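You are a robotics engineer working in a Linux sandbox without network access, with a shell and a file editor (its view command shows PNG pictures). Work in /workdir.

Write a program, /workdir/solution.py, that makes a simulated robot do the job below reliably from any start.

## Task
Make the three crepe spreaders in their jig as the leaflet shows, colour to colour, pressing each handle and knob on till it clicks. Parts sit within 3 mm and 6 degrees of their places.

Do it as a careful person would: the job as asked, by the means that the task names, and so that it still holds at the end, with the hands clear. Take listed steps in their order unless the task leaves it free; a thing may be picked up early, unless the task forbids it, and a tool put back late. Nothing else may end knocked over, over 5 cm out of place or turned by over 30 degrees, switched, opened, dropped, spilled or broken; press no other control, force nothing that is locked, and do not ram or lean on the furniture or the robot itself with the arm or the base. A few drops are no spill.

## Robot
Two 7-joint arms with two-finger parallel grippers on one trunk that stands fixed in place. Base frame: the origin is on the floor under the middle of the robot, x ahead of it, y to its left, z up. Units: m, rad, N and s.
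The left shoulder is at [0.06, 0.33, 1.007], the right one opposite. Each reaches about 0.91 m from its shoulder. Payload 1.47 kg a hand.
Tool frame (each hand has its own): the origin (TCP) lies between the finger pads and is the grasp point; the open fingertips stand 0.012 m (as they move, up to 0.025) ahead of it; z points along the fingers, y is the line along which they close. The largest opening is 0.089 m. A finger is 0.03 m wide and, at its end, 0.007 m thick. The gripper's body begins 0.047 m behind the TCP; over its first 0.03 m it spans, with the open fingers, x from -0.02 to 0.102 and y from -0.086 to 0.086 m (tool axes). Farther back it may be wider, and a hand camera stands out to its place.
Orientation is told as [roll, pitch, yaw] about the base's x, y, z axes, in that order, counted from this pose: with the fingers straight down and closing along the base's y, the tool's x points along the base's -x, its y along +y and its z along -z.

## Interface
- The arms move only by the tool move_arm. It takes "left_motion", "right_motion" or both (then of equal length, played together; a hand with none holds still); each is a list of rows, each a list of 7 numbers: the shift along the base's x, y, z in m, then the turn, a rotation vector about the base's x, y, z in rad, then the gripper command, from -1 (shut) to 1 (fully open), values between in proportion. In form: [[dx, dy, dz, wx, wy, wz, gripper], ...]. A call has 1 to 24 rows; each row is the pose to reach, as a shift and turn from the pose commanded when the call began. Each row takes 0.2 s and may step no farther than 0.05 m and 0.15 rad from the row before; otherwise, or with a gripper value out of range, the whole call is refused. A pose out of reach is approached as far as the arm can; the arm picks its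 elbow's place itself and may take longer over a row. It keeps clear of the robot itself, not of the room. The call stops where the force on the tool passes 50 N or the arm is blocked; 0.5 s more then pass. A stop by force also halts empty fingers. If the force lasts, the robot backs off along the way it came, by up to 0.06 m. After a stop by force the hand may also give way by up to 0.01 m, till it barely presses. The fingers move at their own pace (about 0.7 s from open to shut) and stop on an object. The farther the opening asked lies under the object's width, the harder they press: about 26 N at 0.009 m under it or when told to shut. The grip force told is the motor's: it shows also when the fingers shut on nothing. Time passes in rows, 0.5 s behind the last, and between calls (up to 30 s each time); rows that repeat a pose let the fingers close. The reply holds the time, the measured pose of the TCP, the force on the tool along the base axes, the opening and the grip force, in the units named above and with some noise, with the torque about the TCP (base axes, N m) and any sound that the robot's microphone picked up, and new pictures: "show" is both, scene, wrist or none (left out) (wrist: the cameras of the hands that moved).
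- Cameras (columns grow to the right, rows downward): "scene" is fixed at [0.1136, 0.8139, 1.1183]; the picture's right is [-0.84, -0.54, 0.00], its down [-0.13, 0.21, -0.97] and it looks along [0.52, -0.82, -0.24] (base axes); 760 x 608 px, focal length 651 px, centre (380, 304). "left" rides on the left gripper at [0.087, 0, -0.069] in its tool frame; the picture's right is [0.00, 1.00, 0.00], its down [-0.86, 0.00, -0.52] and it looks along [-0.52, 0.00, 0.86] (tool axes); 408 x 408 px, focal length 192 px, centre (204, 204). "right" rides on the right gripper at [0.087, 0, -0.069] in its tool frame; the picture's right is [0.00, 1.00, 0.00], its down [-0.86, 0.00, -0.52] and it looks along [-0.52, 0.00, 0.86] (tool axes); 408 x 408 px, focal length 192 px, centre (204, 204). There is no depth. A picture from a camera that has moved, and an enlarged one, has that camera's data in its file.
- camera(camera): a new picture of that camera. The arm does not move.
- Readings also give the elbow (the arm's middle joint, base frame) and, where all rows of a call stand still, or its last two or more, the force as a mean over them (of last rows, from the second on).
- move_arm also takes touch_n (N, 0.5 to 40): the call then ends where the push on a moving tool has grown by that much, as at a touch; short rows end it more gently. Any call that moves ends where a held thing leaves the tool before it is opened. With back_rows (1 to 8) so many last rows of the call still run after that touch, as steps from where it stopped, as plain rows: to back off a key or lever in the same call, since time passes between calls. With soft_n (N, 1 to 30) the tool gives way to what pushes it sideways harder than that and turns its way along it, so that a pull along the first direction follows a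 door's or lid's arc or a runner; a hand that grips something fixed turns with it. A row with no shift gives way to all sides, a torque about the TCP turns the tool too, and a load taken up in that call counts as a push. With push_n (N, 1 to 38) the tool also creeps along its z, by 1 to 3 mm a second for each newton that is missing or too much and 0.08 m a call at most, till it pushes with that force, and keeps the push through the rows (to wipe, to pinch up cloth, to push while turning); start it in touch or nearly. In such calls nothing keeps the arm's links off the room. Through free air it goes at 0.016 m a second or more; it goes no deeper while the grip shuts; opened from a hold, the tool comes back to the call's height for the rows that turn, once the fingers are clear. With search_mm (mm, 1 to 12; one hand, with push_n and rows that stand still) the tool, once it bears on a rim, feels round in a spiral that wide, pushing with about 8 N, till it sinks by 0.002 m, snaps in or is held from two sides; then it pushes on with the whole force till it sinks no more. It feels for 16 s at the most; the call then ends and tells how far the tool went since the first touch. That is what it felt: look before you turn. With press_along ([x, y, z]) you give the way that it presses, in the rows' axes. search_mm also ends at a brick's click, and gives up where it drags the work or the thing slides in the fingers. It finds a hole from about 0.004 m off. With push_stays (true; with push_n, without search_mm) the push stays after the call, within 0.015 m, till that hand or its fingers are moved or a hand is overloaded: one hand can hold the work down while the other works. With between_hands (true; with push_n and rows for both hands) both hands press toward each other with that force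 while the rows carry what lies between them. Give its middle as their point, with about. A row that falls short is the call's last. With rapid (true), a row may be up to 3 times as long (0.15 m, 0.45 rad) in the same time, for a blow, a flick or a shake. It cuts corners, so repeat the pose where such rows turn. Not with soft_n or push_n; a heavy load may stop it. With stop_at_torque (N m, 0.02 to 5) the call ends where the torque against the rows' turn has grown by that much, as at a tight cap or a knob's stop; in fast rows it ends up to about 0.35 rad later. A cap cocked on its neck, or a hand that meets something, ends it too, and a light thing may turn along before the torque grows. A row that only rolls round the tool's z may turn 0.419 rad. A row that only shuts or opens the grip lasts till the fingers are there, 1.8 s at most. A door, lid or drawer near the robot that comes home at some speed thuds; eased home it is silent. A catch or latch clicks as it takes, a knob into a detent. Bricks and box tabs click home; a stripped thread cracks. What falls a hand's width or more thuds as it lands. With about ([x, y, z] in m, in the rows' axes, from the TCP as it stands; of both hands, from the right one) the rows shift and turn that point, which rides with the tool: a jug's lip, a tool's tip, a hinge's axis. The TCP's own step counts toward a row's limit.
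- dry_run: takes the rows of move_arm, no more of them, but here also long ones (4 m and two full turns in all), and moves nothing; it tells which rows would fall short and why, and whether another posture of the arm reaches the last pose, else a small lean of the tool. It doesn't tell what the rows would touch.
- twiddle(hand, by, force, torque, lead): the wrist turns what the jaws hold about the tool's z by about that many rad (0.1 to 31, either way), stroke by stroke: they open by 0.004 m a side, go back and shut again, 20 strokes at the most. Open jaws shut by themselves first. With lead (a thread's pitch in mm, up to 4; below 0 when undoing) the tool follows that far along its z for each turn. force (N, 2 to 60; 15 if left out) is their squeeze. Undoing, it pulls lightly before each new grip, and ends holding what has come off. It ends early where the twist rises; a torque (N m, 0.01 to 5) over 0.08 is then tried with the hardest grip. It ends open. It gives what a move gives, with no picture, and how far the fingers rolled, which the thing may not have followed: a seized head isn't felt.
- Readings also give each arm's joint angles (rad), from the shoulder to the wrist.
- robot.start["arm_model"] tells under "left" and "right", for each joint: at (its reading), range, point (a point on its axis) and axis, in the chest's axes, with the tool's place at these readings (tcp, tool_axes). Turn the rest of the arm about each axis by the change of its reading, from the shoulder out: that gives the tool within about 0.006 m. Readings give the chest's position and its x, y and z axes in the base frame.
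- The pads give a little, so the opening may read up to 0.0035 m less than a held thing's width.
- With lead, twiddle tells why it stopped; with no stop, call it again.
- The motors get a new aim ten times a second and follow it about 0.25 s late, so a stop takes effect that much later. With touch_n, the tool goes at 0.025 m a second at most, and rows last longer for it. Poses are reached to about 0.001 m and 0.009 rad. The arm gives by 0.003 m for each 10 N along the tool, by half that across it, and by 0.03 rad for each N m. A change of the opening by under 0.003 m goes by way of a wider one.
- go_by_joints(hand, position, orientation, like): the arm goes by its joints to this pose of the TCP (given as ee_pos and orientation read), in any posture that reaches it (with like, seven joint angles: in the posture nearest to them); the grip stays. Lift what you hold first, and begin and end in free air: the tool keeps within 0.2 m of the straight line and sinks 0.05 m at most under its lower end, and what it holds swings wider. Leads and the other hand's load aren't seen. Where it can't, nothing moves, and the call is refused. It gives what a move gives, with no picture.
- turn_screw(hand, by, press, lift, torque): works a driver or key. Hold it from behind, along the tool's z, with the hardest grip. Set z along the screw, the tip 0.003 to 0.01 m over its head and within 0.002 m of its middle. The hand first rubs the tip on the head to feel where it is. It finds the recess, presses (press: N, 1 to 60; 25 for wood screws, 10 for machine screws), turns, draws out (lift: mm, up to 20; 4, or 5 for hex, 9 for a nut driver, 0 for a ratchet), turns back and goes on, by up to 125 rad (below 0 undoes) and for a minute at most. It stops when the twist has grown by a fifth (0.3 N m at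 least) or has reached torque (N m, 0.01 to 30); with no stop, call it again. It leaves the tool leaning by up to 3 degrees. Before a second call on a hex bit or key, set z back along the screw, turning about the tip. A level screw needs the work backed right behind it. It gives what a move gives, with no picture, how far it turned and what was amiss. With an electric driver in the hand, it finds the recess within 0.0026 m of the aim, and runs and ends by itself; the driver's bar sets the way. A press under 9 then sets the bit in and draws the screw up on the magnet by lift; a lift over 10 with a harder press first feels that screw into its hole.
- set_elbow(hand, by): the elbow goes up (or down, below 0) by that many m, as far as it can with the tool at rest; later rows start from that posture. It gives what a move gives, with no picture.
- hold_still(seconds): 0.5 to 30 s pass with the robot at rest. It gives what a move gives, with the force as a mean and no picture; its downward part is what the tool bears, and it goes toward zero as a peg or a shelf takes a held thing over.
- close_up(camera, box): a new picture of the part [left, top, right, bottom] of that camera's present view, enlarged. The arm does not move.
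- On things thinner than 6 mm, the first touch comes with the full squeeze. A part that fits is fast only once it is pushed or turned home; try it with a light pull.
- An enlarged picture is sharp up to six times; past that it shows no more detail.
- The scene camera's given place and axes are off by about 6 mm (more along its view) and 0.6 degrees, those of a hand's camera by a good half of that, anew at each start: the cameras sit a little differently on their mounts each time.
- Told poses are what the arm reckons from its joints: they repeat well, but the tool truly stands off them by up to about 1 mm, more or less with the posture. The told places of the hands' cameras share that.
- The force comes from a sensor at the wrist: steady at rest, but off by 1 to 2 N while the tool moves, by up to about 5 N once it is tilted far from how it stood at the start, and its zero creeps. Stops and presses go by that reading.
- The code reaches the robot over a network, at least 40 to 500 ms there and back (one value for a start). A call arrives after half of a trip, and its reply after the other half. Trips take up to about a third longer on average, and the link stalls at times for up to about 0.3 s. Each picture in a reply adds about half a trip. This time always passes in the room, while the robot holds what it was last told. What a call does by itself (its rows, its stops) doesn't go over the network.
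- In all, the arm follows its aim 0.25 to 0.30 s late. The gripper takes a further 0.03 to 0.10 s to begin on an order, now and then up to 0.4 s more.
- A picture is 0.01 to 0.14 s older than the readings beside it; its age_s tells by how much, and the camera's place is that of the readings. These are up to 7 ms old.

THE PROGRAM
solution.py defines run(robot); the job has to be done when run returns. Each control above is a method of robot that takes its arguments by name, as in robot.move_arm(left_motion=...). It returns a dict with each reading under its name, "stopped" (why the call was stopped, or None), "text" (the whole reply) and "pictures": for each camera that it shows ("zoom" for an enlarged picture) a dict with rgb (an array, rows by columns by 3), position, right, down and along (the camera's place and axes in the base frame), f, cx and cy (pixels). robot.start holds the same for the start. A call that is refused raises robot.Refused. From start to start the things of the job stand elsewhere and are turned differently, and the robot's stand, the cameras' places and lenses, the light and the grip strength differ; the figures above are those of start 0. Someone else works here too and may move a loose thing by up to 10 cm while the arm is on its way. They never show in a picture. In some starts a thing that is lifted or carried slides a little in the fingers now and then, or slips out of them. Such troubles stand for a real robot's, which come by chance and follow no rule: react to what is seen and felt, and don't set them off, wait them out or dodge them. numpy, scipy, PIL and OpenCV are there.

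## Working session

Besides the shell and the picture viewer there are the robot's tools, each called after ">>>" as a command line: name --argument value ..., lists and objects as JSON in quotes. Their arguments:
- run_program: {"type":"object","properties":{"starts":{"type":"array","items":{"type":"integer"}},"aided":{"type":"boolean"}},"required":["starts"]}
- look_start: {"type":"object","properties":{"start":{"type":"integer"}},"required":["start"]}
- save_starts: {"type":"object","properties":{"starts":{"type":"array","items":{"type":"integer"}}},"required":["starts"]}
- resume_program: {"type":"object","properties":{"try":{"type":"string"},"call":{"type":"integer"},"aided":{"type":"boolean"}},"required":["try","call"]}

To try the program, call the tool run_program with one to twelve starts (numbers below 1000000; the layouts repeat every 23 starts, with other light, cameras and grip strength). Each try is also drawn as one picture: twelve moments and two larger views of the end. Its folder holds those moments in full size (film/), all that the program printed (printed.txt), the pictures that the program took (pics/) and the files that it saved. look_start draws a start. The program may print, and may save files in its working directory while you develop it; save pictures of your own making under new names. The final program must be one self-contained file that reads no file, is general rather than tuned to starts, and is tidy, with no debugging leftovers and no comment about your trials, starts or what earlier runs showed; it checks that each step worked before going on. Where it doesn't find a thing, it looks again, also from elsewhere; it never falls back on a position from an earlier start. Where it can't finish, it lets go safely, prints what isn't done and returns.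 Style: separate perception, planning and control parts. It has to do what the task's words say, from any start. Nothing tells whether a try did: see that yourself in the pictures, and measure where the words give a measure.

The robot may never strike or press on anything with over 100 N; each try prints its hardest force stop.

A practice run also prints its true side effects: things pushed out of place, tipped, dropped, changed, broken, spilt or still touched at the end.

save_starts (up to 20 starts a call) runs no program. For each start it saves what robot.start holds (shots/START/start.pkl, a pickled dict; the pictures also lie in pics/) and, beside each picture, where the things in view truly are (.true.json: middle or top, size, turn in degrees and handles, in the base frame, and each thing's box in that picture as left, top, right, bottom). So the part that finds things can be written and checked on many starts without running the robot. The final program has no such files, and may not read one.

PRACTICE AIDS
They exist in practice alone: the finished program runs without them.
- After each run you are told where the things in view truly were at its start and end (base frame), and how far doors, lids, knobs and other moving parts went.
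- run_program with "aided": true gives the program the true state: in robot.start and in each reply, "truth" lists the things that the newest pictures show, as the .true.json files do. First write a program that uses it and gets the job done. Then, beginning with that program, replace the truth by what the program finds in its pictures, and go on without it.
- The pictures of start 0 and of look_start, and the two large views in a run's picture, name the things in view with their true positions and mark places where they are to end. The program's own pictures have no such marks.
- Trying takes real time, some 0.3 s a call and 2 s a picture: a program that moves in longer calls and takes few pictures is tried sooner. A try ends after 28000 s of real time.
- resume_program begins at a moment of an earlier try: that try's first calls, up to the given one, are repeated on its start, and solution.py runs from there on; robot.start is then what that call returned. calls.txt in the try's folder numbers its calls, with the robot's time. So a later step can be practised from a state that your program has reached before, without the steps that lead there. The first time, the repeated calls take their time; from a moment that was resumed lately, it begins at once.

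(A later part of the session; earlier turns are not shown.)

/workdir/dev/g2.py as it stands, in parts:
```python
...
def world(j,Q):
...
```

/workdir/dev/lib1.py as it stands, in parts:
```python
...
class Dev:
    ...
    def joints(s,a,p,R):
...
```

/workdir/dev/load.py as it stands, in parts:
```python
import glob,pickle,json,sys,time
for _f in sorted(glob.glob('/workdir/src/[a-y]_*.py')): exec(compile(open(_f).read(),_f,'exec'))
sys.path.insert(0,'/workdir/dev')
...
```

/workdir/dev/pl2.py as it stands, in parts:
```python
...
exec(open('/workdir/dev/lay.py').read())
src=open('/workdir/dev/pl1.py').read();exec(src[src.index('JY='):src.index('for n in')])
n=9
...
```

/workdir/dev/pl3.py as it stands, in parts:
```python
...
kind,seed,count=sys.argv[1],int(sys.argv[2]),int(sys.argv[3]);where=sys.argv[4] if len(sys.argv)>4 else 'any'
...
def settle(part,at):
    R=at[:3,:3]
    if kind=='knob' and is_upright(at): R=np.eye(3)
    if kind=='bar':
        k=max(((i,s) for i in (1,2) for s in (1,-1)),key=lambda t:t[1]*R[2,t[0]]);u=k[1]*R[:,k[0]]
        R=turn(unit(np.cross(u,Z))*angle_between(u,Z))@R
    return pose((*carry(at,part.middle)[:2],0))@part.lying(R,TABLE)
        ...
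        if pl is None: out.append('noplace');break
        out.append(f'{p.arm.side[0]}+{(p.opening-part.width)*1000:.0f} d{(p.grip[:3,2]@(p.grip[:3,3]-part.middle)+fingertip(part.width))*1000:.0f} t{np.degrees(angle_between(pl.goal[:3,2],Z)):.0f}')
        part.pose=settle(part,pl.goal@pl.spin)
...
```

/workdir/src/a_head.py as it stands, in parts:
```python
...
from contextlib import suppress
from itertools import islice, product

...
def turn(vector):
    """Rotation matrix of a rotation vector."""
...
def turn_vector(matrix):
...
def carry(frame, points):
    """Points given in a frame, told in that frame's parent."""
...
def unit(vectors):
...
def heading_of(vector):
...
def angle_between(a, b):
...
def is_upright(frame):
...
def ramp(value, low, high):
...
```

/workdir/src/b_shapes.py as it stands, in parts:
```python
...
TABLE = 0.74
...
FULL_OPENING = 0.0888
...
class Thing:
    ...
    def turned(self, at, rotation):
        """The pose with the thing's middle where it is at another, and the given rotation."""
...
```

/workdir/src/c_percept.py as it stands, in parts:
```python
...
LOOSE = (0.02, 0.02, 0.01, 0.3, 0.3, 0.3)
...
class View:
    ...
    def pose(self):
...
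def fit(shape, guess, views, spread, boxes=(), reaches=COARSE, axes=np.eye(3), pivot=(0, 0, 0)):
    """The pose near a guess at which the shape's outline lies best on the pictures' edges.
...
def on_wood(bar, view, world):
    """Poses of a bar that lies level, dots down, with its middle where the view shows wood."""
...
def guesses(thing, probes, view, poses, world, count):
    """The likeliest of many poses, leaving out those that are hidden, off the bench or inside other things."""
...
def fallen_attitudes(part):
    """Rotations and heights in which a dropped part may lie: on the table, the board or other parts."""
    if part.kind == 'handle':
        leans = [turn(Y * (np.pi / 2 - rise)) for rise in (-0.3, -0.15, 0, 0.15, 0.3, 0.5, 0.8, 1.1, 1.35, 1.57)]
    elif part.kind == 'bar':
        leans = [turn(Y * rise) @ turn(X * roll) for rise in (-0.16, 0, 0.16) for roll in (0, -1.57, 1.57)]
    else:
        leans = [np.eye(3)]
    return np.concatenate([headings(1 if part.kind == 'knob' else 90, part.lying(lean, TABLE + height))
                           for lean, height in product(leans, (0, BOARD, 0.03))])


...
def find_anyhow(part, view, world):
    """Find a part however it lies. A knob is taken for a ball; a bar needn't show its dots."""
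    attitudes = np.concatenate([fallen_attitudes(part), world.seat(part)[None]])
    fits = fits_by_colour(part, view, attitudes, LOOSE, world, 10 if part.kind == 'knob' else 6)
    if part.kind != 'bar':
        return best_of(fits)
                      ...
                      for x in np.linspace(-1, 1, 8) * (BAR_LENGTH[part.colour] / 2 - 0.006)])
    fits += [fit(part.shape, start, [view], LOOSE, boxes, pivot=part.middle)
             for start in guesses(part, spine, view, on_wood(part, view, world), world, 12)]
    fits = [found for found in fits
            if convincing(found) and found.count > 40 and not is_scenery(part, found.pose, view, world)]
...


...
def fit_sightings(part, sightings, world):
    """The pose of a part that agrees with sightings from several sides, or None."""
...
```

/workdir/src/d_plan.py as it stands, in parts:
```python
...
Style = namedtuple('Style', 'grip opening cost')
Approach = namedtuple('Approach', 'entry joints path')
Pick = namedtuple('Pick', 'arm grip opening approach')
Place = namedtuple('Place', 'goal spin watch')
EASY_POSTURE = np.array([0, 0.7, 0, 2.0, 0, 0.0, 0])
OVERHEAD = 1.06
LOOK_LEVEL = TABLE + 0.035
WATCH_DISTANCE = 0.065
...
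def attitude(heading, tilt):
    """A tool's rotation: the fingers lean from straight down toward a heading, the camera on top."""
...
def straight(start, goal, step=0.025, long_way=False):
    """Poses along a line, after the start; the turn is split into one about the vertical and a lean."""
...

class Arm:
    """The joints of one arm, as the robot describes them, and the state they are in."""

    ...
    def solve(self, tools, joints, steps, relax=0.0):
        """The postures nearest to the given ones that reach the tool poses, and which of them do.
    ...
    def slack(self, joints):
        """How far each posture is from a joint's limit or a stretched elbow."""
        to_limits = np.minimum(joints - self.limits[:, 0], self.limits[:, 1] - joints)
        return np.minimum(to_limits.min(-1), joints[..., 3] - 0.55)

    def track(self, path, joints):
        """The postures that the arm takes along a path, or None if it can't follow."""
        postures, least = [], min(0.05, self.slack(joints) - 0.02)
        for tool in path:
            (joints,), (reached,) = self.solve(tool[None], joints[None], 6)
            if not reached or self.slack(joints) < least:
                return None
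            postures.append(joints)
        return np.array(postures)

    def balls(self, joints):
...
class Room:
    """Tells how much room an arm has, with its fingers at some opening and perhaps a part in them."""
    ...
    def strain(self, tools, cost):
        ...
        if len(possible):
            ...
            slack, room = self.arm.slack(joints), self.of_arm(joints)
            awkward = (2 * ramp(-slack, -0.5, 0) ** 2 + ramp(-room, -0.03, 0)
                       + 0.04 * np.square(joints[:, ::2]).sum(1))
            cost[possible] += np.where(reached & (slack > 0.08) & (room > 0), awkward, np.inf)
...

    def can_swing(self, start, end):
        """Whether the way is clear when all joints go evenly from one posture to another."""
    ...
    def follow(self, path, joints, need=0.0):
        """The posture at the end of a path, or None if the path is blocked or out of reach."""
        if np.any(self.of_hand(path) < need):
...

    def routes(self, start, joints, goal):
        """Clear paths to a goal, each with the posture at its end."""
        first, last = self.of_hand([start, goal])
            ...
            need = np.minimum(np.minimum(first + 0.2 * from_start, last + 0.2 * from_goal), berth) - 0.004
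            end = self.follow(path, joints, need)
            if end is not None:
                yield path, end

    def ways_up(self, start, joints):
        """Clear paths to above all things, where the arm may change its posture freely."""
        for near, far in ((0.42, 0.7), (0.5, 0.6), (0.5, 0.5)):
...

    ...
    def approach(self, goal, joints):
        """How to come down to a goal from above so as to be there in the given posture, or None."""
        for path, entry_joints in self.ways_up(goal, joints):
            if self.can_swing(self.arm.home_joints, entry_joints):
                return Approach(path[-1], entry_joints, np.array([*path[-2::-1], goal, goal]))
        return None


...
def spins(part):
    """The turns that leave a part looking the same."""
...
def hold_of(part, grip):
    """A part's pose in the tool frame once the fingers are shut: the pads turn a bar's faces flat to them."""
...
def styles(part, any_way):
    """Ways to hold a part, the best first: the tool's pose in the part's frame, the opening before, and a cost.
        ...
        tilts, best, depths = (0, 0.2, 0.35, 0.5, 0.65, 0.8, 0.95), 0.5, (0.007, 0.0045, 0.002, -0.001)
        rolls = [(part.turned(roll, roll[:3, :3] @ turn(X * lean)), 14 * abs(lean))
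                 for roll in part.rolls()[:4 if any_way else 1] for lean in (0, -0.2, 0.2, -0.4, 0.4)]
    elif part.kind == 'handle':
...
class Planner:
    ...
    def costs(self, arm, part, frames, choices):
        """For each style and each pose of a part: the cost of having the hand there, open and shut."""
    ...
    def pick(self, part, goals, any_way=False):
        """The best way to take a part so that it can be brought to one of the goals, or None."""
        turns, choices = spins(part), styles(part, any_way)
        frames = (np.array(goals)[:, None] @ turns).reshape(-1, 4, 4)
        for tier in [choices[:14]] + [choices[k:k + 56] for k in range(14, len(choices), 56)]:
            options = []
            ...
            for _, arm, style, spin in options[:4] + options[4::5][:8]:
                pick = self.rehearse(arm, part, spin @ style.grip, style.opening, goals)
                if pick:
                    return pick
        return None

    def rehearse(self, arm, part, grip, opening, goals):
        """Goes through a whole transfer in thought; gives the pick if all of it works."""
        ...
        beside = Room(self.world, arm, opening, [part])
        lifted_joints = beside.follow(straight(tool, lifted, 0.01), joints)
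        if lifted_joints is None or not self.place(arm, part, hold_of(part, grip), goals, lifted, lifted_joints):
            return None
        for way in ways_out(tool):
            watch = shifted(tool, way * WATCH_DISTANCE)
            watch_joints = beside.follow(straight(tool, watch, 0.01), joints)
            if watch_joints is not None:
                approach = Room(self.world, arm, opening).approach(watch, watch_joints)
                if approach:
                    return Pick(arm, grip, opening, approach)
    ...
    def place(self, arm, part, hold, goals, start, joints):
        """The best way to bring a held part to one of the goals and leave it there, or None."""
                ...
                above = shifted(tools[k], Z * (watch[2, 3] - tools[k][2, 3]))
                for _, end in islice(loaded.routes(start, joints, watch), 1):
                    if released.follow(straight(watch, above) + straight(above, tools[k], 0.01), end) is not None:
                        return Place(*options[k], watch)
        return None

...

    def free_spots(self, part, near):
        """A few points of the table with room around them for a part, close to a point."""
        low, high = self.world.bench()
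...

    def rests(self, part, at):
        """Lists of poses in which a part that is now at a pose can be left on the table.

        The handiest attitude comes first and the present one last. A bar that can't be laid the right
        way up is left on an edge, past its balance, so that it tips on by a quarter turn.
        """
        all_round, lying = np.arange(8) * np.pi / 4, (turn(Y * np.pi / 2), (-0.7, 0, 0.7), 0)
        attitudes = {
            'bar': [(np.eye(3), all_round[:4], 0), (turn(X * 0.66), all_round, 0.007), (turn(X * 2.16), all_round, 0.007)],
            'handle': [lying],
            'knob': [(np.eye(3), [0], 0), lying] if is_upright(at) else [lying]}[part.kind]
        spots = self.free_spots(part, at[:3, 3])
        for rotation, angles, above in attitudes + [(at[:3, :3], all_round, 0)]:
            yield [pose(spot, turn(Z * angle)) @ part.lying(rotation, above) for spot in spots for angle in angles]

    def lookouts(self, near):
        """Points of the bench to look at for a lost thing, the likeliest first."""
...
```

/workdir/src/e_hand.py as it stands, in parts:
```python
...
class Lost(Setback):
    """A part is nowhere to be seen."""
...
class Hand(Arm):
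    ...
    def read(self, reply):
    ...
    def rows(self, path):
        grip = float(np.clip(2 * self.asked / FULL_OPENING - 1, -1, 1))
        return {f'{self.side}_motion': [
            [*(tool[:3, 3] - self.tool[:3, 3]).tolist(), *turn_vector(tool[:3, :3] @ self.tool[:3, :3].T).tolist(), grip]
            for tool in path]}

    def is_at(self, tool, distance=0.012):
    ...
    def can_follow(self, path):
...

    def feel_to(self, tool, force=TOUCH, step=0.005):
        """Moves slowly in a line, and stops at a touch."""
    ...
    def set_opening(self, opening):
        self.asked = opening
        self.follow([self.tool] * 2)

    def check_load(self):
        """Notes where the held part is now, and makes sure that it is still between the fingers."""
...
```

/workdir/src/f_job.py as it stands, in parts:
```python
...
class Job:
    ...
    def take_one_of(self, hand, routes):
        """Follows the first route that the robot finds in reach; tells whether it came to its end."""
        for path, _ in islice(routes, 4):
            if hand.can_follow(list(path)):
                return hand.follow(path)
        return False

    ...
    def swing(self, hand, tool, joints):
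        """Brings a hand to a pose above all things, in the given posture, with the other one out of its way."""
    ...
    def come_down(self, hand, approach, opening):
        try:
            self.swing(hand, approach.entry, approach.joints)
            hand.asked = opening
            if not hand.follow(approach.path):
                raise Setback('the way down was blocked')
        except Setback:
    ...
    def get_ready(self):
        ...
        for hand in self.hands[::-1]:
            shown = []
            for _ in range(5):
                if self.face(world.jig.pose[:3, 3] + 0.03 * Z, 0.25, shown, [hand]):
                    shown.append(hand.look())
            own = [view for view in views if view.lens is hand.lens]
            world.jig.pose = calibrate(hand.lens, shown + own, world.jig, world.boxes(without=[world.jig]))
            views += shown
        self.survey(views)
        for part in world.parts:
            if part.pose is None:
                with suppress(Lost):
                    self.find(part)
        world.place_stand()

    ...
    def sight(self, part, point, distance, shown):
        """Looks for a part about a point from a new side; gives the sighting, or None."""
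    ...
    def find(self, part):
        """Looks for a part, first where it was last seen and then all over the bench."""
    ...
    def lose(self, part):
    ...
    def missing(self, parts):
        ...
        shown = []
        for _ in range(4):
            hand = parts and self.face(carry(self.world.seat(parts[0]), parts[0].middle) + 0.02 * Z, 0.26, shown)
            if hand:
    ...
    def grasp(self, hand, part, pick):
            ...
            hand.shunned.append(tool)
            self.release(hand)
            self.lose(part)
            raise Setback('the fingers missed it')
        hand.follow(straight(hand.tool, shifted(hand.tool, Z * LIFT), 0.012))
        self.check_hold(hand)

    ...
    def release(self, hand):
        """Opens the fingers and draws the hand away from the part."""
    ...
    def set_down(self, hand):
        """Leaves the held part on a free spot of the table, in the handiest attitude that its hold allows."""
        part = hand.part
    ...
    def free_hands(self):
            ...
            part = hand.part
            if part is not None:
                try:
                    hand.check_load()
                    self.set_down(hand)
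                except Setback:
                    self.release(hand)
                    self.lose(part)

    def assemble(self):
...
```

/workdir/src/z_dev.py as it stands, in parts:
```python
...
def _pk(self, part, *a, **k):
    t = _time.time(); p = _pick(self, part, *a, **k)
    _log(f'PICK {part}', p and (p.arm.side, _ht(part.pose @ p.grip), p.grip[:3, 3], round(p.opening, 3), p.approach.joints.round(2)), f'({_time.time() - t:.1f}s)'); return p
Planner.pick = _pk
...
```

```bash
cd /workdir && export OMP_NUM_THREADS=1 OPENBLAS_NUM_THREADS=1 && cp -r src /tmp/src_016 && python3 - <<'EOF'
import re
def sub(f,a,b):
    s=open(f).read(); assert s.count(a)==1,(f,a,s.count(a)); open(f,'w').write(s.replace(a,b))
P,H,J,C='src/d_plan.py','src/e_hand.py','src/f_job.py','src/c_percept.py'
# unwrapped turns
sub(H,'''        grip = float(np.clip(2 * self.asked / FULL_OPENING - 1, -1, 1))
        return {f'{self.side}_motion': [
            [*(tool[:3, 3] - self.tool[:3, 3]).tolist(), *turn_vector(tool[:3, :3] @ self.tool[:3, :3].T).tolist(), grip]
            for tool in path]}
''','''        """A path as the robot takes it; turns of more than half a circle run on without a jump."""
        grip = float(np.clip(2 * self.asked / FULL_OPENING - 1, -1, 1))
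        rows, last = [], np.zeros(3)
        for tool in path:
            short = turn_vector(tool[:3, :3] @ self.tool[:3, :3].T)
            last = min(short, short - 2 * np.pi * unit(short), key=lambda vector: np.linalg.norm(vector - last))
            rows.append([*(tool[:3, 3] - self.tool[:3, 3]).tolist(), *last.tolist(), grip])
        return {f'{self.side}_motion': rows}
''')
# calm joints
sub(P,'''        to_limits = np.minimum(joints - self.limits[:, 0], self.limits[:, 1] - joints)
''','''        to_limits = np.minimum(joints - self.limits[:, 0], self.limits[:, 1] - joints) - JOINT_MARGINS
''')
sub(P,'''OVERHEAD = 1.06
''','''# Near a rolling joint's limit, or where a joint has to race, the robot swings its elbow in unforeseen ways.
JOINT_MARGINS = np.array([0.2, 0, 0.2, 0, 0.3, 0, 0.2])
JOINT_STEP = 0.23
OVERHEAD = 1.06
''')
sub(P,'''        """The postures that the arm takes along a path, or None if it can't follow."""
        postures, least = [], min(0.05, self.slack(joints) - 0.02)
        for tool in path:
            (joints,), (reached,) = self.solve(tool[None], joints[None], 6)
            if not reached or self.slack(joints) < least:
                return None
            postures.append(joints)
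        return np.array(postures)
''','''        """The postures that the arm takes along a path, or None if it can't follow calmly."""
        postures, least = [joints], min(0.05, self.slack(joints) - 0.02)
        for tool in path:
            (joints,), (reached,) = self.solve(tool[None], joints[None], 6)
            if not reached or self.slack(joints) < least or np.abs(joints - postures[-1]).max() > JOINT_STEP:
                return None
            postures.append(joints)
        return np.array(postures[1:])
''')
# bars are turned by way of standing them on end
sub(P,'''        rolls = [(part.turned(roll, roll[:3, :3] @ turn(X * lean)), 14 * abs(lean))
''','''        if abs(part.pose[2, 0]) > 0.9:
            tilts, best = (0, -0.2, -0.4), -0.2
        elif any_way:
            tilts += (-0.2, -0.4)
        rolls = [(part.turned(roll, roll[:3, :3] @ turn(X * lean)), 14 * abs(lean))
''')
sub(P,'''        The handiest attitude comes first and the present one last. A bar that can't be laid the right
        way up is left on an edge, past its balance, so that it tips on by a quarter turn.
        """
        all_round, lying = np.arange(8) * np.pi / 4, (turn(Y * np.pi / 2), (-0.7, 0, 0.7), 0)
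        attitudes = {
            'bar': [(np.eye(3), all_round[:4], 0), (turn(X * 0.66), all_round, 0.007), (turn(X * 2.16), all_round, 0.007)],
            'handle': [lying],
            'knob': [(np.eye(3), [0], 0), lying] if is_upright(at) else [lying]}[part.kind]
        spots = self.free_spots(part, at[:3, 3])
        for rotation, angles, above in attitudes + [(at[:3, :3], all_round, 0)]:
            yield [pose(spot, turn(Z * angle)) @ part.lying(rotation, above) for spot in spots for angle in angles]
''','''        The handiest attitude comes first and the present one last. A bar that can't be laid the right way
        up is stood on end, with its dots turned toward the robot as far as can be, to be taken anew.
        """
        all_round, ahead = np.arange(8) * np.pi / 4, (-0.7, 0, 0.7)
        lying, on_end = (turn(Y * np.pi / 2), ahead), turn(-Y * np.pi / 2)
        attitudes = {
            'bar': [(np.eye(3), all_round[:4]), (on_end, ahead), (on_end, (-2.2, -1.6, 1.6, 2.2))],
            'handle': [lying],
            'knob': [(np.eye(3), [0]), lying] if is_upright(at) else [lying]}[part.kind]
        spots = self.free_spots(part, at[:3, 3])
        for rotation, angles in attitudes + [(at[:3, :3], all_round)]:
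            yield [pose(spot, turn(Z * angle)) @ part.lying(rotation, 0) for spot in spots for angle in angles]
''')
sub(J,'''        shown = []
        for point in self.planner.lookouts(part.last_seen):
            first = self.sight(part, point, 0.3, shown)
            for _ in range(3 if first else 0):
                second = self.sight(part, carry(first.pose, part.middle), 0.22, shown)
                part.pose = second and fit_sightings(part, [first, second], self.world)
                if part.pose is not None:
                    return
                first = second or first
        raise Lost("it wasn't found")
''','''        shown = []
        for point in self.planner.lookouts(part.last_seen):
            first = self.sight(part, point, 0.3, shown)
            for _ in range(3 if first else 0):
                second = self.sight(part, carry(first.pose, part.middle), 0.22, shown)
                found = second and fit_sightings(part, [first, second], self.world)
                if found is not None:
                    part.pose = found
                    return
                first = second or first
        part.pose = None
        raise Lost("it wasn't found")
''')
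sub(J,'''        """Leaves the held part on a free spot of the table, in the handiest attitude that its hold allows."""''',
'''        """Leaves the held part on a free spot, in the handiest attitude that its hold allows, and sees how it rests."""''')
sub(J,'''        self.release(hand)
        self.lose(part)

    def rearrange''','''        self.release(hand)
        part.last_seen = carry(part.pose, part.middle)
        self.find(part)

    def rearrange''')
sub(J,'''            if part is not None:
                try:
                    hand.check_load()
                    self.set_down(hand)
                except Setback:
                    self.release(hand)
                    self.lose(part)
''','''            if part is not None:
                with suppress(Setback):
                    hand.check_load()
                    self.set_down(hand)
            if hand.part is not None:
                self.release(hand)
                self.lose(part)
''')
sub(C,'''        leans = [turn(Y * rise) @ turn(X * roll) for rise in (-0.16, 0, 0.16) for roll in (0, -1.57, 1.57)]
''','''        leans = [turn(Y * rise) @ turn(X * roll) for rise in (-0.16, 0, 0.16) for roll in (0, -1.57, 1.57)]
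        leans.append(turn(-Y * np.pi / 2))
''')
sub(C,'''    fits += [fit(part.shape, start, [view], LOOSE, boxes, pivot=part.middle)
             for start in guesses(part, spine, view, on_wood(part, view, world), world, 12)]
''','''    starts = guesses(part, spine, view, on_wood(part, view, world), world, 12)
    starts += [] if part.pose is None else [part.pose @ roll for roll in part.rolls()]
    fits += [fit(part.shape, start, [view], LOOSE, boxes, pivot=part.middle) for start in starts]
''')
s=open('dev/pl3.py').read()
s=s.replace("""    if kind=='bar':
        k=max(((i,s) for i in (1,2)""","""    if kind=='bar':
        k=max(((i,s) for i in (0,1,2)""").replace("""t{np.degrees(angle_between(pl.goal[:3,2],Z)):.0f}')""","""t{np.degrees(angle_between(pl.goal[:3,2],Z)):.0f}{'E%.1f'%heading_of(-pl.goal[:3,2]) if abs(pl.goal[2,0])>.9 else ''}')""")
open('dev/pl3.py','w').write(s)
EOF
cat dev/pl1.py; (python3 dev/pl3.py bar 0 14 > /tmp/a.txt & python3 dev/pl3.py bar 14 14 > /tmp/b.txt; wait); cat /tmp/a.txt /tmp/b.txt
```

```text
import sys
__name__='x'
exec(open('/workdir/dev/lay.py').read())
JY={0:-.074,1:-.074,2:-.025,3:.077,4:.026,5:.08,6:-.074,7:.026,8:.075,9:.026,10:.075,11:.026,12:.127,13:.08,14:.026,15:-.074,16:-.074,17:.125,18:.026,19:.026,20:-.074,21:.077,22:.026}
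def ht(R):
    f=np.cross(Z,R[:3,1]);return np.round([heading_of(f),np.arctan2(R[:3,2]@unit(f),-R[2,2])],2)
for n in map(int,sys.argv[1:]):
    s=pickle.load(open(f'/workdir/shots/{n}/start.pkl','rb'));w=world_of(n)
    w.jig.pose=pose((.64,JY[n],TABLE));w.leaflet.pose=pose((.792,JY[n]+.366,TABLE))
    arms=[Arm(s,a) for a in('left','right')]
    for a in arms: a.set_home(w); a.tool,a.joints=a.home,a.home_joints
    P=Planner(w,arms)
    for part in w.parts:
        t=time.time();goal=w.seat(part)
        p=P.pick(part,[goal])
        if p is None: print(n,part,'NO PLAN',part.pose[:3,3],round(time.time()-t,1))
        else:
            tool=part.pose@p.grip;q=p.arm.easiest(tool[None])[0][0]
            pl=P.place(p.arm,part,inverse(p.grip),[goal],shifted(tool,Z*LIFT),q)
            print(n,part,p.arm.side,'pick',ht(tool),'tcp',p.grip[:3,3],'open',round(p.opening-part.width,3),'place',pl and ht(pl.goal@pl.spin@p.grip),'q',q.round(1),p.approach.joints.round(1),round(time.time()-t,1))
        part.pose=goal
Still running in the background as job /tmp/bash_jobs.1000/b2532cfff6a9 (pid 7179).
```

```bash
cd /workdir; ls /tmp/bash_jobs.1000/b2532cfff6a9; cat /tmp/bash_jobs.1000/b2532cfff6a9/rc 2>/dev/null; pgrep -af pl3.py; cat /tmp/a.txt /tmp/b.txt; diff -rq src /tmp/src_016
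```

```text
pid
stderr
stdout
waiter
0 19 green bar OK (0.556,0.206,0.750 t180 h-2.5) l+20 d8 t90E-0.7 (0.440,0.370,0.816 t90 h-1.8) l+20 d4 t0 (0.530,0.430,0.750 t0 h2.4) -> l+20 d7 tau0.00 25s
1 10 green bar FAIL (0.644,-0.057,0.764 t90 h-1.1) l+20 d7 t90E-0.0 (0.410,-0.050,0.816 t90 h-1.1) r+20 d7 t90E-0.0 (0.410,-0.050,0.816 t90 h-1.1) r+20 d7 t90E-0.0 (0.410,-0.050,0.816 t90 h-1.1) r+20 d7 t90E-0.0 (0.410,-0.050,0.816 t90 h-1.1) r+20 d7 t90E-0.0 76s
2 19 red bar OK (0.664,0.173,0.778 t90 h1.2) l+20 d7 t90E-0.0 (0.650,0.340,0.801 t90 h-1.1) l+20 d4 t0 (0.590,0.430,0.750 t0 h3.1) -> l+20 d4 tau0.50 54s
3 18 red bar OK (0.697,0.242,0.778 t90 h3.0) -> l+8 d-1 tau0.44 0s
4 16 blue bar OK (0.694,0.152,0.778 t90 h-1.2) -> r+8 d-5 tau0.44 4s
5 15 blue bar FAIL (0.626,0.024,0.784 t90 h2.6) l+20 d7 t90E-0.0 (0.410,0.250,0.831 t90 h-1.1) r+20 d7 t90E-0.0 (0.410,0.250,0.831 t90 h-1.1) r+20 d7 t90E-0.0 (0.410,0.250,0.831 t90 h-1.1) r+20 d7 t90E-0.0 (0.410,0.250,0.831 t90 h-1.1) r+20 d7 t90E-0.0 25s
6 10 green bar FAIL (0.410,-0.067,0.752 t90 h-2.0) r+20 d7 t90E-0.0 (0.410,-0.170,0.816 t90 h3.1) l+20 d7 t90E-0.0 (0.410,-0.140,0.816 t90 h3.1) l+20 d7 t90E-0.0 (0.410,-0.140,0.816 t90 h3.1) l+20 d7 t90E-0.0 (0.410,-0.140,0.816 t90 h3.1) l+20 d7 t90E-0.0 19s
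7 21 green bar FAIL (0.618,-0.012,0.776 t180 h0.0) l+20 d7 t90E-0.0 (0.410,0.220,0.816 t90 h-1.1) r+20 d7 t90E-0.0 (0.410,0.250,0.816 t90 h-1.1) r+20 d7 t90E-0.0 (0.410,0.250,0.816 t90 h-1.1) r+20 d7 t90E-0.0 (0.410,0.250,0.816 t90 h-1.1) r+20 d7 t90E-0.0 19s
8 16 red bar OK (0.586,0.075,0.778 t90 h2.7) r+20 d7 t90E0.7 (0.410,0.070,0.801 t90 h-0.4) -> l+20 d7 tau0.40 66s
9 9 blue bar OK (0.535,0.194,0.762 t180 h-0.9) l+20 d7 t90E-0.7 (0.410,0.250,0.831 t90 h-1.8) l+20 d12 t90E-0.7 (0.470,0.340,0.831 t90 h-1.8) l+20 d-3 t90E-0.0 (0.530,0.430,0.831 t90 h-1.1) l+20 d4 t0 (0.530,0.430,0.750 t0 h-2.4) -> l+20 d4 tau0.50 184s
10 17 blue bar OK (0.625,0.167,0.782 t0 h-2.0) -> l+20 d7 tau0.00 0s
11 3 red bar FAIL (0.742,0.175,0.776 t180 h0.4) l+20 d7 t90E0.7 (0.500,0.280,0.801 t90 h-0.4) l+20 d4 t90E0.7 (0.500,0.400,0.801 t90 h-0.4) l+20 d4 t90E-0.7 (0.500,0.400,0.801 t90 h-1.8) l+20 d4 t90E0.7 (0.500,0.400,0.801 t90 h-0.4) l+20 d4 t90E-0.7 712s
12 14 red bar OK (0.660,0.130,0.764 t90 h-2.1) l+20 d7 t90E-0.0 (0.530,0.340,0.801 t90 h3.1) l+20 d4 t0 (0.530,0.370,0.750 t0 h0.0) -> l+20 d7 tau0.00 157s
14 3 blue bar OK (0.596,0.051,0.784 t90 h-1.5) l+20 d7 t90E-0.7 (0.410,0.250,0.831 t90 h-1.8) l+20 d12 t90E-0.7 (0.590,0.310,0.831 t90 h-1.8) l+20 d4 t0 (0.500,0.370,0.750 t0 h2.4) -> l+20 d7 tau0.00 128s
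15 21 blue bar OK (0.584,-0.061,0.782 t0 h-1.8) -> r+20 d4 tau0.50 0s
16 12 green bar OK (0.642,0.177,0.762 t0 h-0.8) -> l+20 d4 tau0.50 1s
17 17 blue bar OK (0.636,0.120,0.784 t90 h2.7) -> l+20 d2 tau0.44 0s
18 20 green bar FAIL (0.601,0.022,0.784 t90 h-2.2) r+20 d7 t90E-0.0 (0.410,-0.230,0.816 t90 h3.1) l+20 d7 t90E-0.0 (0.410,-0.350,0.816 t90 h3.1) r+20 d7 t90E-0.0 (0.410,-0.350,0.816 t90 h3.1) r+20 d7 t90E-0.0 (0.410,-0.350,0.816 t90 h3.1) r+20 d7 t90E-0.0 361s
19 13 green bar OK (0.636,-0.007,0.764 t90 h-1.4) l+20 d7 t90E-0.7 (0.410,0.220,0.816 t90 h-1.8) l+20 d12 t90E-0.7 (0.500,0.310,0.816 t90 h-1.8) l+20 d12 t0 (0.500,0.310,0.750 t0 h2.4) -> l+20 d7 tau0.00 168s
20 20 red bar OK (0.731,0.197,0.750 t0 h0.6) -> l+20 d4 tau0.50 1s
21 6 blue bar FAIL (0.519,0.092,0.776 t180 h2.7) l+20 d7 t90E-0.7 (0.410,0.250,0.831 t90 h2.4) l+20 d7 t90E-0.7 (0.410,0.250,0.831 t90 h2.4) l+20 d7 t90E-0.7 (0.410,0.250,0.831 t90 h2.4) l+20 d7 t90E-0.7 (0.410,0.250,0.831 t90 h2.4) l+20 d7 t90E-0.7 554s
22 17 green bar OK (0.529,0.289,0.750 t180 h-0.9) l+20 d5 t90E-0.7 (0.440,0.400,0.816 t90 h2.4) -> l+20 d7 tau0.40 28s
23 0 blue bar FAIL (0.647,-0.059,0.782 t180 h1.3) r+20 d7 t90E-0.7 (0.410,0.250,0.831 t90 h-1.8) l+20 d7 t90E-0.7 (0.410,0.250,0.831 t90 h-1.8) l+20 d7 t90E-0.7 (0.410,0.250,0.831 t90 h-1.8) l+20 d7 t90E-0.7 (0.410,0.250,0.831 t90 h-1.8) l+20 d7 t90E-0.7 362s
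24 8 red bar OK (0.581,0.194,0.752 t90 h-0.8) l+20 d7 t90E-0.0 (0.650,0.370,0.801 t90 h3.1) -> l+20 d7 tau0.40 13s
25 11 red bar OK (0.653,0.233,0.750 t0 h-0.1) -> l+20 d14 tau0.50 1s
26 19 green bar OK (0.571,0.274,0.752 t90 h-2.3) l+20 d7 t90E0.7 (0.530,0.430,0.816 t90 h-2.4) l+20 d4 t90E0.7 (0.650,0.430,0.816 t90 h-2.4) -> l+20 d7 tau0.44 138s
27 0 blue bar OK (0.696,0.100,0.784 t90 h0.1) -> l+20 d-1 tau0.53 0s
Files src/c_percept.py and /tmp/src_016/c_percept.py differ
Files src/d_plan.py and /tmp/src_016/d_plan.py differ
Files src/e_hand.py and /tmp/src_016/e_hand.py differ
Files src/f_job.py and /tmp/src_016/f_job.py differ
```

```bash
cd /workdir && kill -- -$(cat /tmp/bash_jobs.1000/b2532cfff6a9/pid) 2>/dev/null; export OMP_NUM_THREADS=1 OPENBLAS_NUM_THREADS=1; (timeout 500 python3 dev/pl1.py 0 1 2 3 4 5 6 7 8 9 10 11 > /tmp/a.txt & timeout 500 python3 dev/pl1.py 12 13 14 15 16 17 18 19 20 21 22 > /tmp/b.txt; wait); cat /tmp/a.txt /tmp/b.txt | wc -l; cat /tmp/a.txt /tmp/b.txt | awk '$NF>3.5 || /NO PLAN/ || /place None/' | cut -c1-220; cat /tmp/a.txt /tmp/b.txt | awk '{s+=$NF} END{print s}'
```

```text
207
0 red knob right pick [-0.52  0.85] tcp [-0.004   0.0023  0.0292] open 0.02 place [-0.    0.85] q [ 0.3  0.6 -0.   2.6  0.7 -0.9  0.1] [ 0.4 -0.1 -0.1  2.1  2.2 -0.8 -1.7] 25.5
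2 red knob left pick [-1.05  0.85] tcp [-0.0023  0.004   0.0292] open 0.02 place [-1.05  0.85] q [ 0.7  1.   0.2  1.6 -0.2 -0.3 -0.1] [ 0.6  0.5  0.4  1.6 -0.1  0.3 -0.1] 5.8
2 blue knob right pick [0.52 0.65] tcp [-0.0014 -0.0008  0.0299] open 0.02 place None q [-0.6  0.4 -0.2  2.8 -1.3 -0.7 -0. ] [-0.6 -0.2 -0.   2.1 -2.5 -1.   1.7] 15.9
3 red knob left pick [-1.05  0.65] tcp [-0.0008  0.0014  0.0299] open 0.02 place [-0.26  0.65] q [ 0.3  0.5  0.3  2.5 -0.4 -0.4 -0.1] [-1.   0.5  1.8  2.1 -0.4  0.5 -0.1] 7.5
3 green knob left pick [-1.05  0.65] tcp [-0.0008  0.0014  0.0299] open 0.02 place [-1.57  0.65] q [ 0.3  0.9  0.4  1.8 -0.2 -0.  -0.4] [ 0.2  0.4  0.6  1.6 -0.   0.6 -0.3] 20.7
3 blue knob left pick [-1.05  0.65] tcp [-0.0008  0.0014  0.0299] open 0.02 place [-1.57  0.65] q [ 0.6  1.1  0.3  1.2 -0.1  0.2 -0.3] [ 0.5  0.6  0.3  1.2 -0.   0.7 -0.3] 9.1
4 red knob left pick [-0.52  0.65] tcp [-0.0014  0.0008  0.0299] open 0.02 place [-0.26  0.65] q [ 1.   0.9 -0.3  1.7  0.  -0.   0.3] [ 1.   0.4 -0.3  1.5 -0.   0.6  0.2] 20.8
4 blue knob right pick [1.05 0.85] tcp [-0.0023 -0.004   0.0292] open 0.02 place [1.31 0.85] q [ 0.4  0.7  0.2  2.3 -0.4 -0.6 -0.1] [-0.9  0.6  1.7  2.1 -0.8  0.3  0.2] 5.8
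5 green knob right pick [0.26 0.85] tcp [-0.0045 -0.0012  0.0292] open 0.02 place [0.52 0.85] q [ 0.4  0.6  0.   2.6  0.2 -0.9 -0. ] [-0.1 -0.6  0.5  2.6  0.7  0.2 -0.4] 29.1
6 green knob right pick [-0.26  0.85] tcp [-0.0045  0.0012  0.0292] open 0.02 place [-0.    0.85] q [-0.3  0.6 -0.1  2.6 -0.1 -0.9  0. ] [ 0.2 -0.5 -0.6  2.6 -0.7  0.2  0.4] 5.1
7 red knob right pick [0.26 0.85] tcp [-0.0045 -0.0012  0.0292] open 0.02 place [0.26 0.85] q [ 0.4  0.6  0.   2.6  0.2 -0.9 -0. ] [-0.1 -0.6  0.6  2.6  0.7  0.2 -0.4] 9.8
7 green knob left pick [-0.79  0.85] tcp [-0.0033  0.0033  0.0292] open 0.02 place [-0.26  0.85] q [ 0.6  0.7  0.1  2.4 -0.  -0.7 -0.1] [ 1.1 -0.2 -0.3  2.4 -0.   0.1 -0.1] 7.6
8 green bar right pick [1.13 0.5 ] tcp [ 0.0029 -0.      0.0112] open 0.02 place None q [-0.1  0.5  0.6  2.5 -0.4 -0.1 -0.3] [-1.2  0.4  1.9  2.  -0.2  0.8 -0.4] 3.1
8 red knob right pick [-0.79  0.65] tcp [-0.0012  0.0012  0.0299] open 0.02 place None q [ 1.5  0.7 -1.   2.6  0.6 -0.   0.8] [ 2.2  0.9 -2.2  2.4  0.4  0.8  0.6] 59.5
9 red knob right pick [-0.79  0.85] tcp [-0.0033  0.0033  0.0292] open 0.02 place [0.26 0.85] q [ 0.3  0.6 -0.   2.6  1.  -0.9  0.1] [ 0.3 -0.1 -0.1  2.1  2.1 -0.9 -1.5] 41.7
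9 green knob left pick [-1.05  0.65] tcp [-0.0008  0.0014  0.0299] open 0.02 place [-1.57  0.65] q [ 0.5  0.7  0.3  2.1 -0.2 -0.2 -0.2] [-0.   0.2  0.9  1.9  0.1  0.5 -0.3] 5.9
10 green bar left pick [-1.33  0.5 ] tcp [ 0.0029 -0.      0.0112] open 0.02 place None q [-0.2  0.6  0.8  2.4 -0.3  0.  -0.6] [-1.3  0.4  2.   2.1 -0.1  0.8 -0.5] 2.7
11 red knob right pick [0.26 0.85] tcp [-0.0045 -0.0012  0.0292] open 0.02 place [0.26 0.85] q [ 0.2  0.6  0.   2.6 -0.  -0.9 -0. ] [ 0.5 -0.3 -0.3  2.5 -0.2  0.1  0.1] 14.3
11 green knob right pick [0.26 0.85] tcp [-0.0045 -0.0012  0.0292] open 0.02 place [0.26 0.85] q [-0.1  0.7  0.1  2.4 -0.3 -0.7 -0. ] [ 1.2 -0.3 -1.1  2.3 -0.4  0.1  0.1] 5.3
12 green bar left pick [0.63 0.5 ] tcp [-0.0029  0.      0.0112] open 0.02 place None q [ 0.8  0.5 -0.8  2.4  0.3 -0.   0.6] [ 2.   0.4 -2.1  2.1  0.2  0.8  0.5] 1.7
12 red handle right pick [0.52 1.15] tcp [-0.0059 -0.0034  0.0681] open 0.02 place [0.52 1.15] q [-0.1  0.7  0.   2.3 -0.6 -1.   0.1] [-0.2  0.1  0.1  2.3 -1.2 -0.7  0.8] 3.6
12 green knob right pick [0.52 0.65] tcp [-0.0014 -0.0008  0.0299] open 0.02 place [0.26 0.65] q [ 0.3  0.5  0.1  2.5 -0.1 -0.5 -0.1] [ 0.4 -0.3  0.1  2.3  0.1  0.4 -0.2] 6.3
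13 red knob left pick [-1.05  0.65] tcp [-0.0008  0.0014  0.0299] open 0.02 place [-0.26  0.65] q [ 0.3  0.5  0.3  2.5 -0.4 -0.5 -0.1] [-1.1  0.6  1.8  2.1 -0.5  0.6 -0. ] 7.9
13 green knob right pick [-0.26  0.65] tcp [-0.0016  0.0004  0.0299] open 0.02 place [0.26 0.65] q [ 0.7  0.6 -0.4  2.3  0.5 -0.3  0.1] [ 1.9  0.5 -1.9  2.2  0.5  0.6  0.1] 36.4
14 red knob left pick [-1.05  0.65] tcp [-0.0008  0.0014  0.0299] open 0.02 place [-1.31  0.65] q [ 0.4  0.5  0.3  2.4 -0.3 -0.4 -0.1] [-1.2  0.4  2.   2.2 -0.5  0.5  0. ] 9.0
14 green knob right pick [-1.31  0.65] tcp [-0.0004  0.0016  0.0299] open 0.02 place [-0.    0.65] q [ 1.5  0.9 -1.2  2.7  0.6  0.3  1.2] [ 1.8  0.9 -2.   2.2  0.2  1.   1. ] 3.8
15 green handle right pick [-1.57  1.3 ] tcp [0.     0.0072 0.077 ] open 0.02 place [-0.26  1.3 ] q [ 0.7  1.2 -0.6  1.1 -0.6  1.5  2.1] [ 0.7  1.  -0.7  0.8 -0.7  1.7  1.8] 26.5
15 green knob right pick [0.   0.65] tcp [-0.0016  0.      0.0299] open 0.02 place [0.   0.65] q [-0.   0.4  0.   2.7 -0.  -0.6  0. ] [ 0.1 -0.5 -0.2  2.5 -0.1  0.5  0.1] 5.9
16 green knob right pick [0.   0.85] tcp [-0.0047  0.      0.0292] open 0.02 place [0.   0.85] q [ 0.2  0.6  0.   2.6  0.2 -0.9  0. ] [-0.6 -0.5  0.7  2.5  0.7  0.2 -0.4] 9.5
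17 red knob left pick [-1.05  0.65] tcp [-0.0008  0.0014  0.0299] open 0.02 place [-0.26  0.65] q [ 0.6  0.7  0.3  2.  -0.2 -0.2 -0.2] [-0.1  0.1  0.9  2.   0.1  0.5 -0.3] 9.3
17 green knob left pick [-1.05  0.65] tcp [-0.0008  0.0014  0.0299] open 0.02 place [-0.    0.65] q [ 0.2  0.5  0.3  2.5 -0.5 -0.4 -0.1] [-1.1  0.6  1.9  2.1 -0.6  0.6 -0. ] 8.4
18 red knob left pick [-1.05  0.65] tcp [-0.0008  0.0014  0.0299] open 0.02 place [-1.57  0.65] q [ 0.6  1.2  0.3  1.1 -0.   0.3 -0.4] [ 0.7  0.9  0.3  0.7 -0.   0.9 -0.3] 51.0
18 green knob right pick [0.   0.85] tcp [-0.0047  0.      0.0292] open 0.02 place [0.   0.85] q [ 0.1  0.6  0.   2.6  0.1 -0.9  0. ] [-0.3 -0.4  0.4  2.5  0.5  0.1 -0.3] 12.8
18 blue knob right pick [1.05 0.65] tcp [-0.0008 -0.0014  0.0299] open 0.02 place [0.26 0.65] q [ 0.5  0.5  0.3  2.4 -0.3 -0.4 -0.1] [-0.8  0.4  1.6  2.  -0.3  0.5 -0.1] 20.0
19 green knob right pick [-0.26  0.65] tcp [-0.0016  0.0004  0.0299] open 0.02 place [0.26 0.65] q [-0.1  0.5 -0.1  2.4  0.1 -0.4  0. ] [-0.6 -0.2  0.4  2.2  0.1  0.4  0. ] 11.8
22 blue knob right pick [-0.26  0.85] tcp [-0.0045  0.0012  0.0292] open 0.02 place [-0.    0.85] q [ 0.1  0.6 -0.1  2.4  0.3 -0.8  0. ] [-1.1 -0.4  1.1  2.4  0.6  0.2 -0.3] 8.4
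780
```

```bash
cd /workdir && export OMP_NUM_THREADS=1 OPENBLAS_NUM_THREADS=1 && cat > dev/ed.py <<'EOF'
def sub(f,a,b):
    s=open(f).read(); assert s.count(a)==1,(f,a,s.count(a)); open(f,'w').write(s.replace(a,b))
A,B,C,P,H,J,D=('/workdir/src/'+n+'.py' for n in ('a_head','b_shapes','c_percept','d_plan','e_hand','f_job','z_dev'))
EOF
python3 - <<'EOF'
exec(open('/workdir/dev/ed.py').read())
sub(P,'''# Near a rolling joint's limit, or where a joint has to race, the robot swings its elbow in unforeseen ways.
JOINT_MARGINS = np.array([0.2, 0, 0.2, 0, 0.3, 0, 0.2])
JOINT_STEP = 0.23
''','''JOINT_STEP = 0.6
''')
sub(P,' - joints) - JOINT_MARGINS\n',' - joints)\n')
sub(P,"or None if it can't follow calmly.","or None if it can't follow.")
sub(P,"Approach = namedtuple('Approach', 'entry joints path')","Route = namedtuple('Route', 'path postures')")
sub(P,'''class Arm:
    """The joints''','''def kink(joints):
    """How near each posture is to a straight wrist that is rolled askew, where a small move needs a wide swing."""
    return ramp(-np.abs(joints[:, 5]), -0.3, 0) * np.abs(np.sin(joints[:, 4]))


def restless(postures):
    """The steps between postures in which the robot, left to itself, may swing its elbow in unforeseen ways."""
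    delicate = (kink(postures) > 0.3) | (np.abs(postures[:, ::2]).max(1) > 2.6)
    return delicate[1:] | delicate[:-1] | (np.abs(np.diff(postures, axis=0)).max(1) > 0.23)


class Arm:
    """The joints''')
sub(P,'''            awkward = (2 * ramp(-slack, -0.5, 0) ** 2 + ramp(-room, -0.03, 0)
''','''            awkward = (2 * ramp(-slack, -0.5, 0) ** 2 + ramp(-room, -0.03, 0) + kink(joints)
''')
sub(P,'''        """The posture at the end of a path, or None if the path is blocked or out of reach."""''','''        """The postures along a path, or None if it is blocked or out of reach."""''')
sub(P,'''            return None
        return postures[-1]
''','''            return None
        return postures
''')
sub(P,'''        """Clear paths to a goal, each with the posture at its end."""''','''        """Clear routes to a goal."""''')
sub(P,'''            end = self.follow(path, joints, need)
            if end is not None:
                yield path, end
''','''            postures = self.follow(path, joints, need)
            if postures is not None:
                yield Route(path, postures)
''')
sub(P,'"""Clear paths to above all things,','"""Clear routes to above all things,')
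sub(P,'''        """How to come down to a goal from above so as to be there in the given posture, or None."""
        for path, entry_joints in self.ways_up(goal, joints):
            if self.can_swing(self.arm.home_joints, entry_joints):
                return Approach(path[-1], entry_joints, np.array([*path[-2::-1], goal, goal]))
''','''        """A route down to a goal from above all things that ends in the given posture, or None."""
        for path, postures in self.ways_up(goal, joints):
            if self.can_swing(self.arm.home_joints, postures[-1]):
                return Route(np.array([*path[::-1], goal, goal]), np.array([*postures[::-1], joints, joints]))
''')
sub(P,'''        turns, choices = spins(part), styles(part, any_way)
        frames = (np.array(goals)[:, None] @ turns).reshape(-1, 4, 4)
''','''        picks = (self.rehearse(arm, part, grip, opening, goals)
                 for arm, grip, opening in islice(self.grasps(part, goals, any_way), REHEARSALS))
        return next(filter(None, picks), None)

    def grasps(self, part, goals, any_way):
        """Grasps that have room both where a part is and at one of the goals, the better ones first."""
        turns, choices = spins(part), styles(part, any_way)
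        frames = (np.array(goals)[:, None] @ turns).reshape(-1, 4, 4)
''')
sub(P,'''                pick = self.rehearse(arm, part, spin @ style.grip, style.opening, goals)
                if pick:
                    return pick
        return None
''','''                yield arm, spin @ style.grip, style.opening
''')
sub(P,'JOINT_STEP = 0.6\n','JOINT_STEP = 0.6\nREHEARSALS = 40\n')
sub(P,'''        lifted_joints = beside.follow(straight(tool, lifted, 0.01), joints)
        if lifted_joints is None or not self.place(arm, part, hold_of(part, grip), goals, lifted, lifted_joints):
''','''        lifting = beside.follow(straight(tool, lifted, 0.01), joints)
        if lifting is None or not self.place(arm, part, hold_of(part, grip), goals, lifted, lifting[-1]):
''')
sub(P,'''            watch_joints = beside.follow(straight(tool, watch, 0.01), joints)
            if watch_joints is not None:
                approach = Room(self.world, arm, opening).approach(watch, watch_joints)
''','''            leaving = beside.follow(straight(tool, watch, 0.01), joints)
            if leaving is not None:
                approach = Room(self.world, arm, opening).approach(watch, leaving[-1])
''')
sub(P,'''                for _, end in islice(loaded.routes(start, joints, watch), 1):
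                    if released.follow(straight(watch, above) + straight(above, tools[k], 0.01), end) is not None:
                        return Place(*options[k], watch)
''','''                descent = straight(watch, above) + straight(above, tools[k], 0.01)
                for route in islice(loaded.routes(start, joints, watch), 1):
                    if released.follow(descent, route.postures[-1]) is not None:
                        return Place(*options[k], watch)
''')
sub(P,'''    def free_spots(self, part, near):
''','''    def free_spots(self, part, near, count):
''')
sub(P,'''        for _ in range(4):
            chosen.append''','''        for _ in range(count):
            chosen.append''')
s=open(P).read();a=s.index('    def rests(self');b=s.index('    def lookouts(self')
s=s[:a]+'''    def stands(self, bar, near):
        """Poses of a bar stood on end in which a hand can easily take it by the side with the dots."""
        spots = self.free_spots(bar, (self.world.jig.pose[0, 3], near[1], TABLE), 7)
        on_end = bar.lying(turn(-Y * np.pi / 2), 0)
        goals = np.array([pose(spot, turn(Z * angle)) @ on_end for spot in spots for angle in np.linspace(-1.2, 1.2, 7)])
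        style = Style(pose(bar.middle + 0.02 * X, attitude(0, -0.3)) @ pose(-0.018 * Z), bar.width + 0.02, 0)
        cost = np.minimum(*(self.costs(arm, bar, goals, [style])[0] for arm in self.arms))
        return list(goals[np.argsort(cost)[:18]])

    def rests(self, part, at):
        """Lists of poses in which a part that is now at a pose can be left on the table.

        The handiest attitude comes first and the present one last. A bar that can't be laid the right way
        up is stood on end to be taken anew: with its dots toward a hand, or else a quarter turn from that.
        """
        spots, all_round = self.free_spots(part, at[:3, 3], 4), np.arange(8) * np.pi / 4

        def resting(rotation, angles):
            return [pose(spot, turn(Z * angle)) @ part.lying(rotation, 0) for spot in spots for angle in angles]

        if part.kind == 'bar':
            yield resting(np.eye(3), all_round[:4])
            stands = self.stands(part, at[:3, 3])
            yield stands
            yield [stand @ roll for stand in stands for roll in part.rolls()[1::2]]
        else:
            if part.kind == 'knob' and is_upright(at):
                yield resting(np.eye(3), [0])
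            yield resting(turn(Y * np.pi / 2), (-0.7, 0, 0.7))
        yield resting(at[:3, :3], all_round)

'''+s[b:]
open(P,'w').write(s)
sub(H,'''    def feel_to(self''','''    def glide(self, route):
        """Follows a route through free air; through its restless steps the arm is led by its joints."""
        by_joints = restless(np.vstack([self.joints, route.postures]))
        for led, steps in groupby(range(len(route.path)), key=lambda step: by_joints[step]):
            steps = list(steps)
            if not (all(self.swing(route.postures[step], route.path[step], splits=0) for step in steps) if led
                    else self.follow(route.path[steps])):
                return False
        return True

    def feel_to(self''')
sub(A,'import islice, product','import groupby, islice, product')
sub(J,'''        for path, _ in islice(routes, 4):
            if hand.can_follow(list(path)):
                return hand.follow(path)
''','''        for route in islice(routes, 4):
            if hand.can_follow(list(route.path)):
                return hand.glide(route)
''')
sub(J,'''            self.swing(hand, approach.entry, approach.joints)
            hand.asked = opening
            if not hand.follow(approach.path):
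''','''            self.swing(hand, approach.path[0], approach.postures[0])
            hand.set_opening(opening)
            if not hand.glide(Route(approach.path[1:], approach.postures[1:])):
''')
sub(H,'''        self.asked = opening
        self.follow([self.tool] * 2)
''','''        if opening != self.asked:
            self.asked = opening
            self.follow([self.tool] * 2)
''')
sub(D,'p.approach.joints.round(2)','p.approach.postures[0].round(2)')
sub('/workdir/dev/pl1.py','p.approach.joints.round(1),',"p.approach.postures[0].round(1),'led',restless(p.approach.postures).sum(),")
EOF
(timeout 400 python3 dev/pl1.py 0 1 2 3 4 5 6 7 8 9 10 11 > /tmp/a.txt & timeout 400 python3 dev/pl1.py 12 13 14 15 16 17 18 19 20 21 22 > /tmp/b.txt; wait); cat /tmp/a.txt /tmp/b.txt | wc -l; cat /tmp/a.txt /tmp/b.txt | awk '$NF>3.5 || /NO PLAN/ || /place None/' | cut -c1-220; cat /tmp/a.txt /tmp/b.txt | awk '{s+=$NF; n+=($(NF-1)>0); l+=$(NF-1)} END{print s, n, l}'
```

```text
207
0 red knob right pick [-0.52  0.85] tcp [-0.004   0.0023  0.0292] open 0.02 place [-0.26  0.85] q [ 0.3  0.6 -0.   2.6  0.7 -0.9  0.1] [ 0.4 -0.1 -0.1  2.1  2.2 -0.8 -1.7] led 0 5.5
2 blue knob right pick [-1.57  0.85] tcp [0.     0.0047 0.0292] open 0.02 place [-1.31  0.85] q [ 1.8  1.1 -1.2  2.6  0.5  0.6  1.6] [ 1.6  1.  -1.8  2.1  0.2  1.2  1.3] led 0 4.7
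5 green knob right pick [0.52 0.85] tcp [-0.004  -0.0023  0.0292] open 0.02 place [0.52 0.85] q [ 0.1  0.6  0.1  2.6 -0.3 -0.9 -0.1] [-0.2 -0.1  0.3  2.  -2.4 -0.5  2.2] led 4 25.4
6 red knob right pick [-0.79  0.85] tcp [-0.0033  0.0033  0.0292] open 0.02 place [-0.26  0.85] q [ 0.2  0.6 -0.   2.6  1.  -0.9  0.1] [ 0.3 -0.1 -0.1  2.2  2.1 -0.9 -1.5] led 0 19.9
8 red knob right pick [-0.52  0.85] tcp [-0.004   0.0023  0.0292] open 0.02 place [0.52 0.85] q [ 0.4  0.6  0.1  2.6  1.  -0.9  0.1] [ 0.5 -0.1  0.   2.2  2.1 -0.9 -1.5] led 0 68.7
9 red knob right pick [-0.79  0.85] tcp [-0.0033  0.0033  0.0292] open 0.02 place [0.26 0.85] q [ 0.3  0.6 -0.   2.6  1.  -0.9  0.1] [ 0.3 -0.1 -0.1  2.1  2.1 -0.9 -1.5] led 0 77.0
12 red handle right pick [0.52 1.15] tcp [-0.0059 -0.0034  0.0681] open 0.02 place [0.52 1.15] q [-0.1  0.7  0.   2.3 -0.6 -1.   0.1] [-0.2  0.1  0.1  2.3 -1.2 -0.7  0.8] led 0 4.0
14 green knob right pick [-1.31  0.85] tcp [-0.0012  0.0045  0.0292] open 0.02 place [-0.    0.85] q [ 1.7  1.1 -1.2  2.6  0.6  0.3  1.3] [ 1.8  1.  -2.   2.3  0.2  0.9  1. ] led 0 6.3
15 green handle right pick [-1.57  1.3 ] tcp [0.     0.0072 0.077 ] open 0.02 place [0.26 1.3 ] q [ 0.7  1.2 -0.6  1.1 -0.6  1.5  2.1] [ 0.7  1.  -0.7  0.8 -0.7  1.7  1.8] led 0 3.9
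17 green knob right pick [0.52 0.65] tcp [-0.0014 -0.0008  0.0299] open 0.02 place [-0.    0.65] q [ 0.9  0.4 -0.   2.6  0.4 -0.5 -0.1] [ 2.7  0.4 -2.1  2.2  0.5  0.5 -0.2] led 9 15.1
18 blue knob right pick [1.05 0.65] tcp [-0.0008 -0.0014  0.0299] open 0.02 place [1.57 0.65] q [ 0.5  0.5  0.3  2.4 -0.3 -0.4 -0.1] [-1.2  0.4  2.   2.2 -0.4  0.5  0.1] led 4 4.6
483 35 150
```

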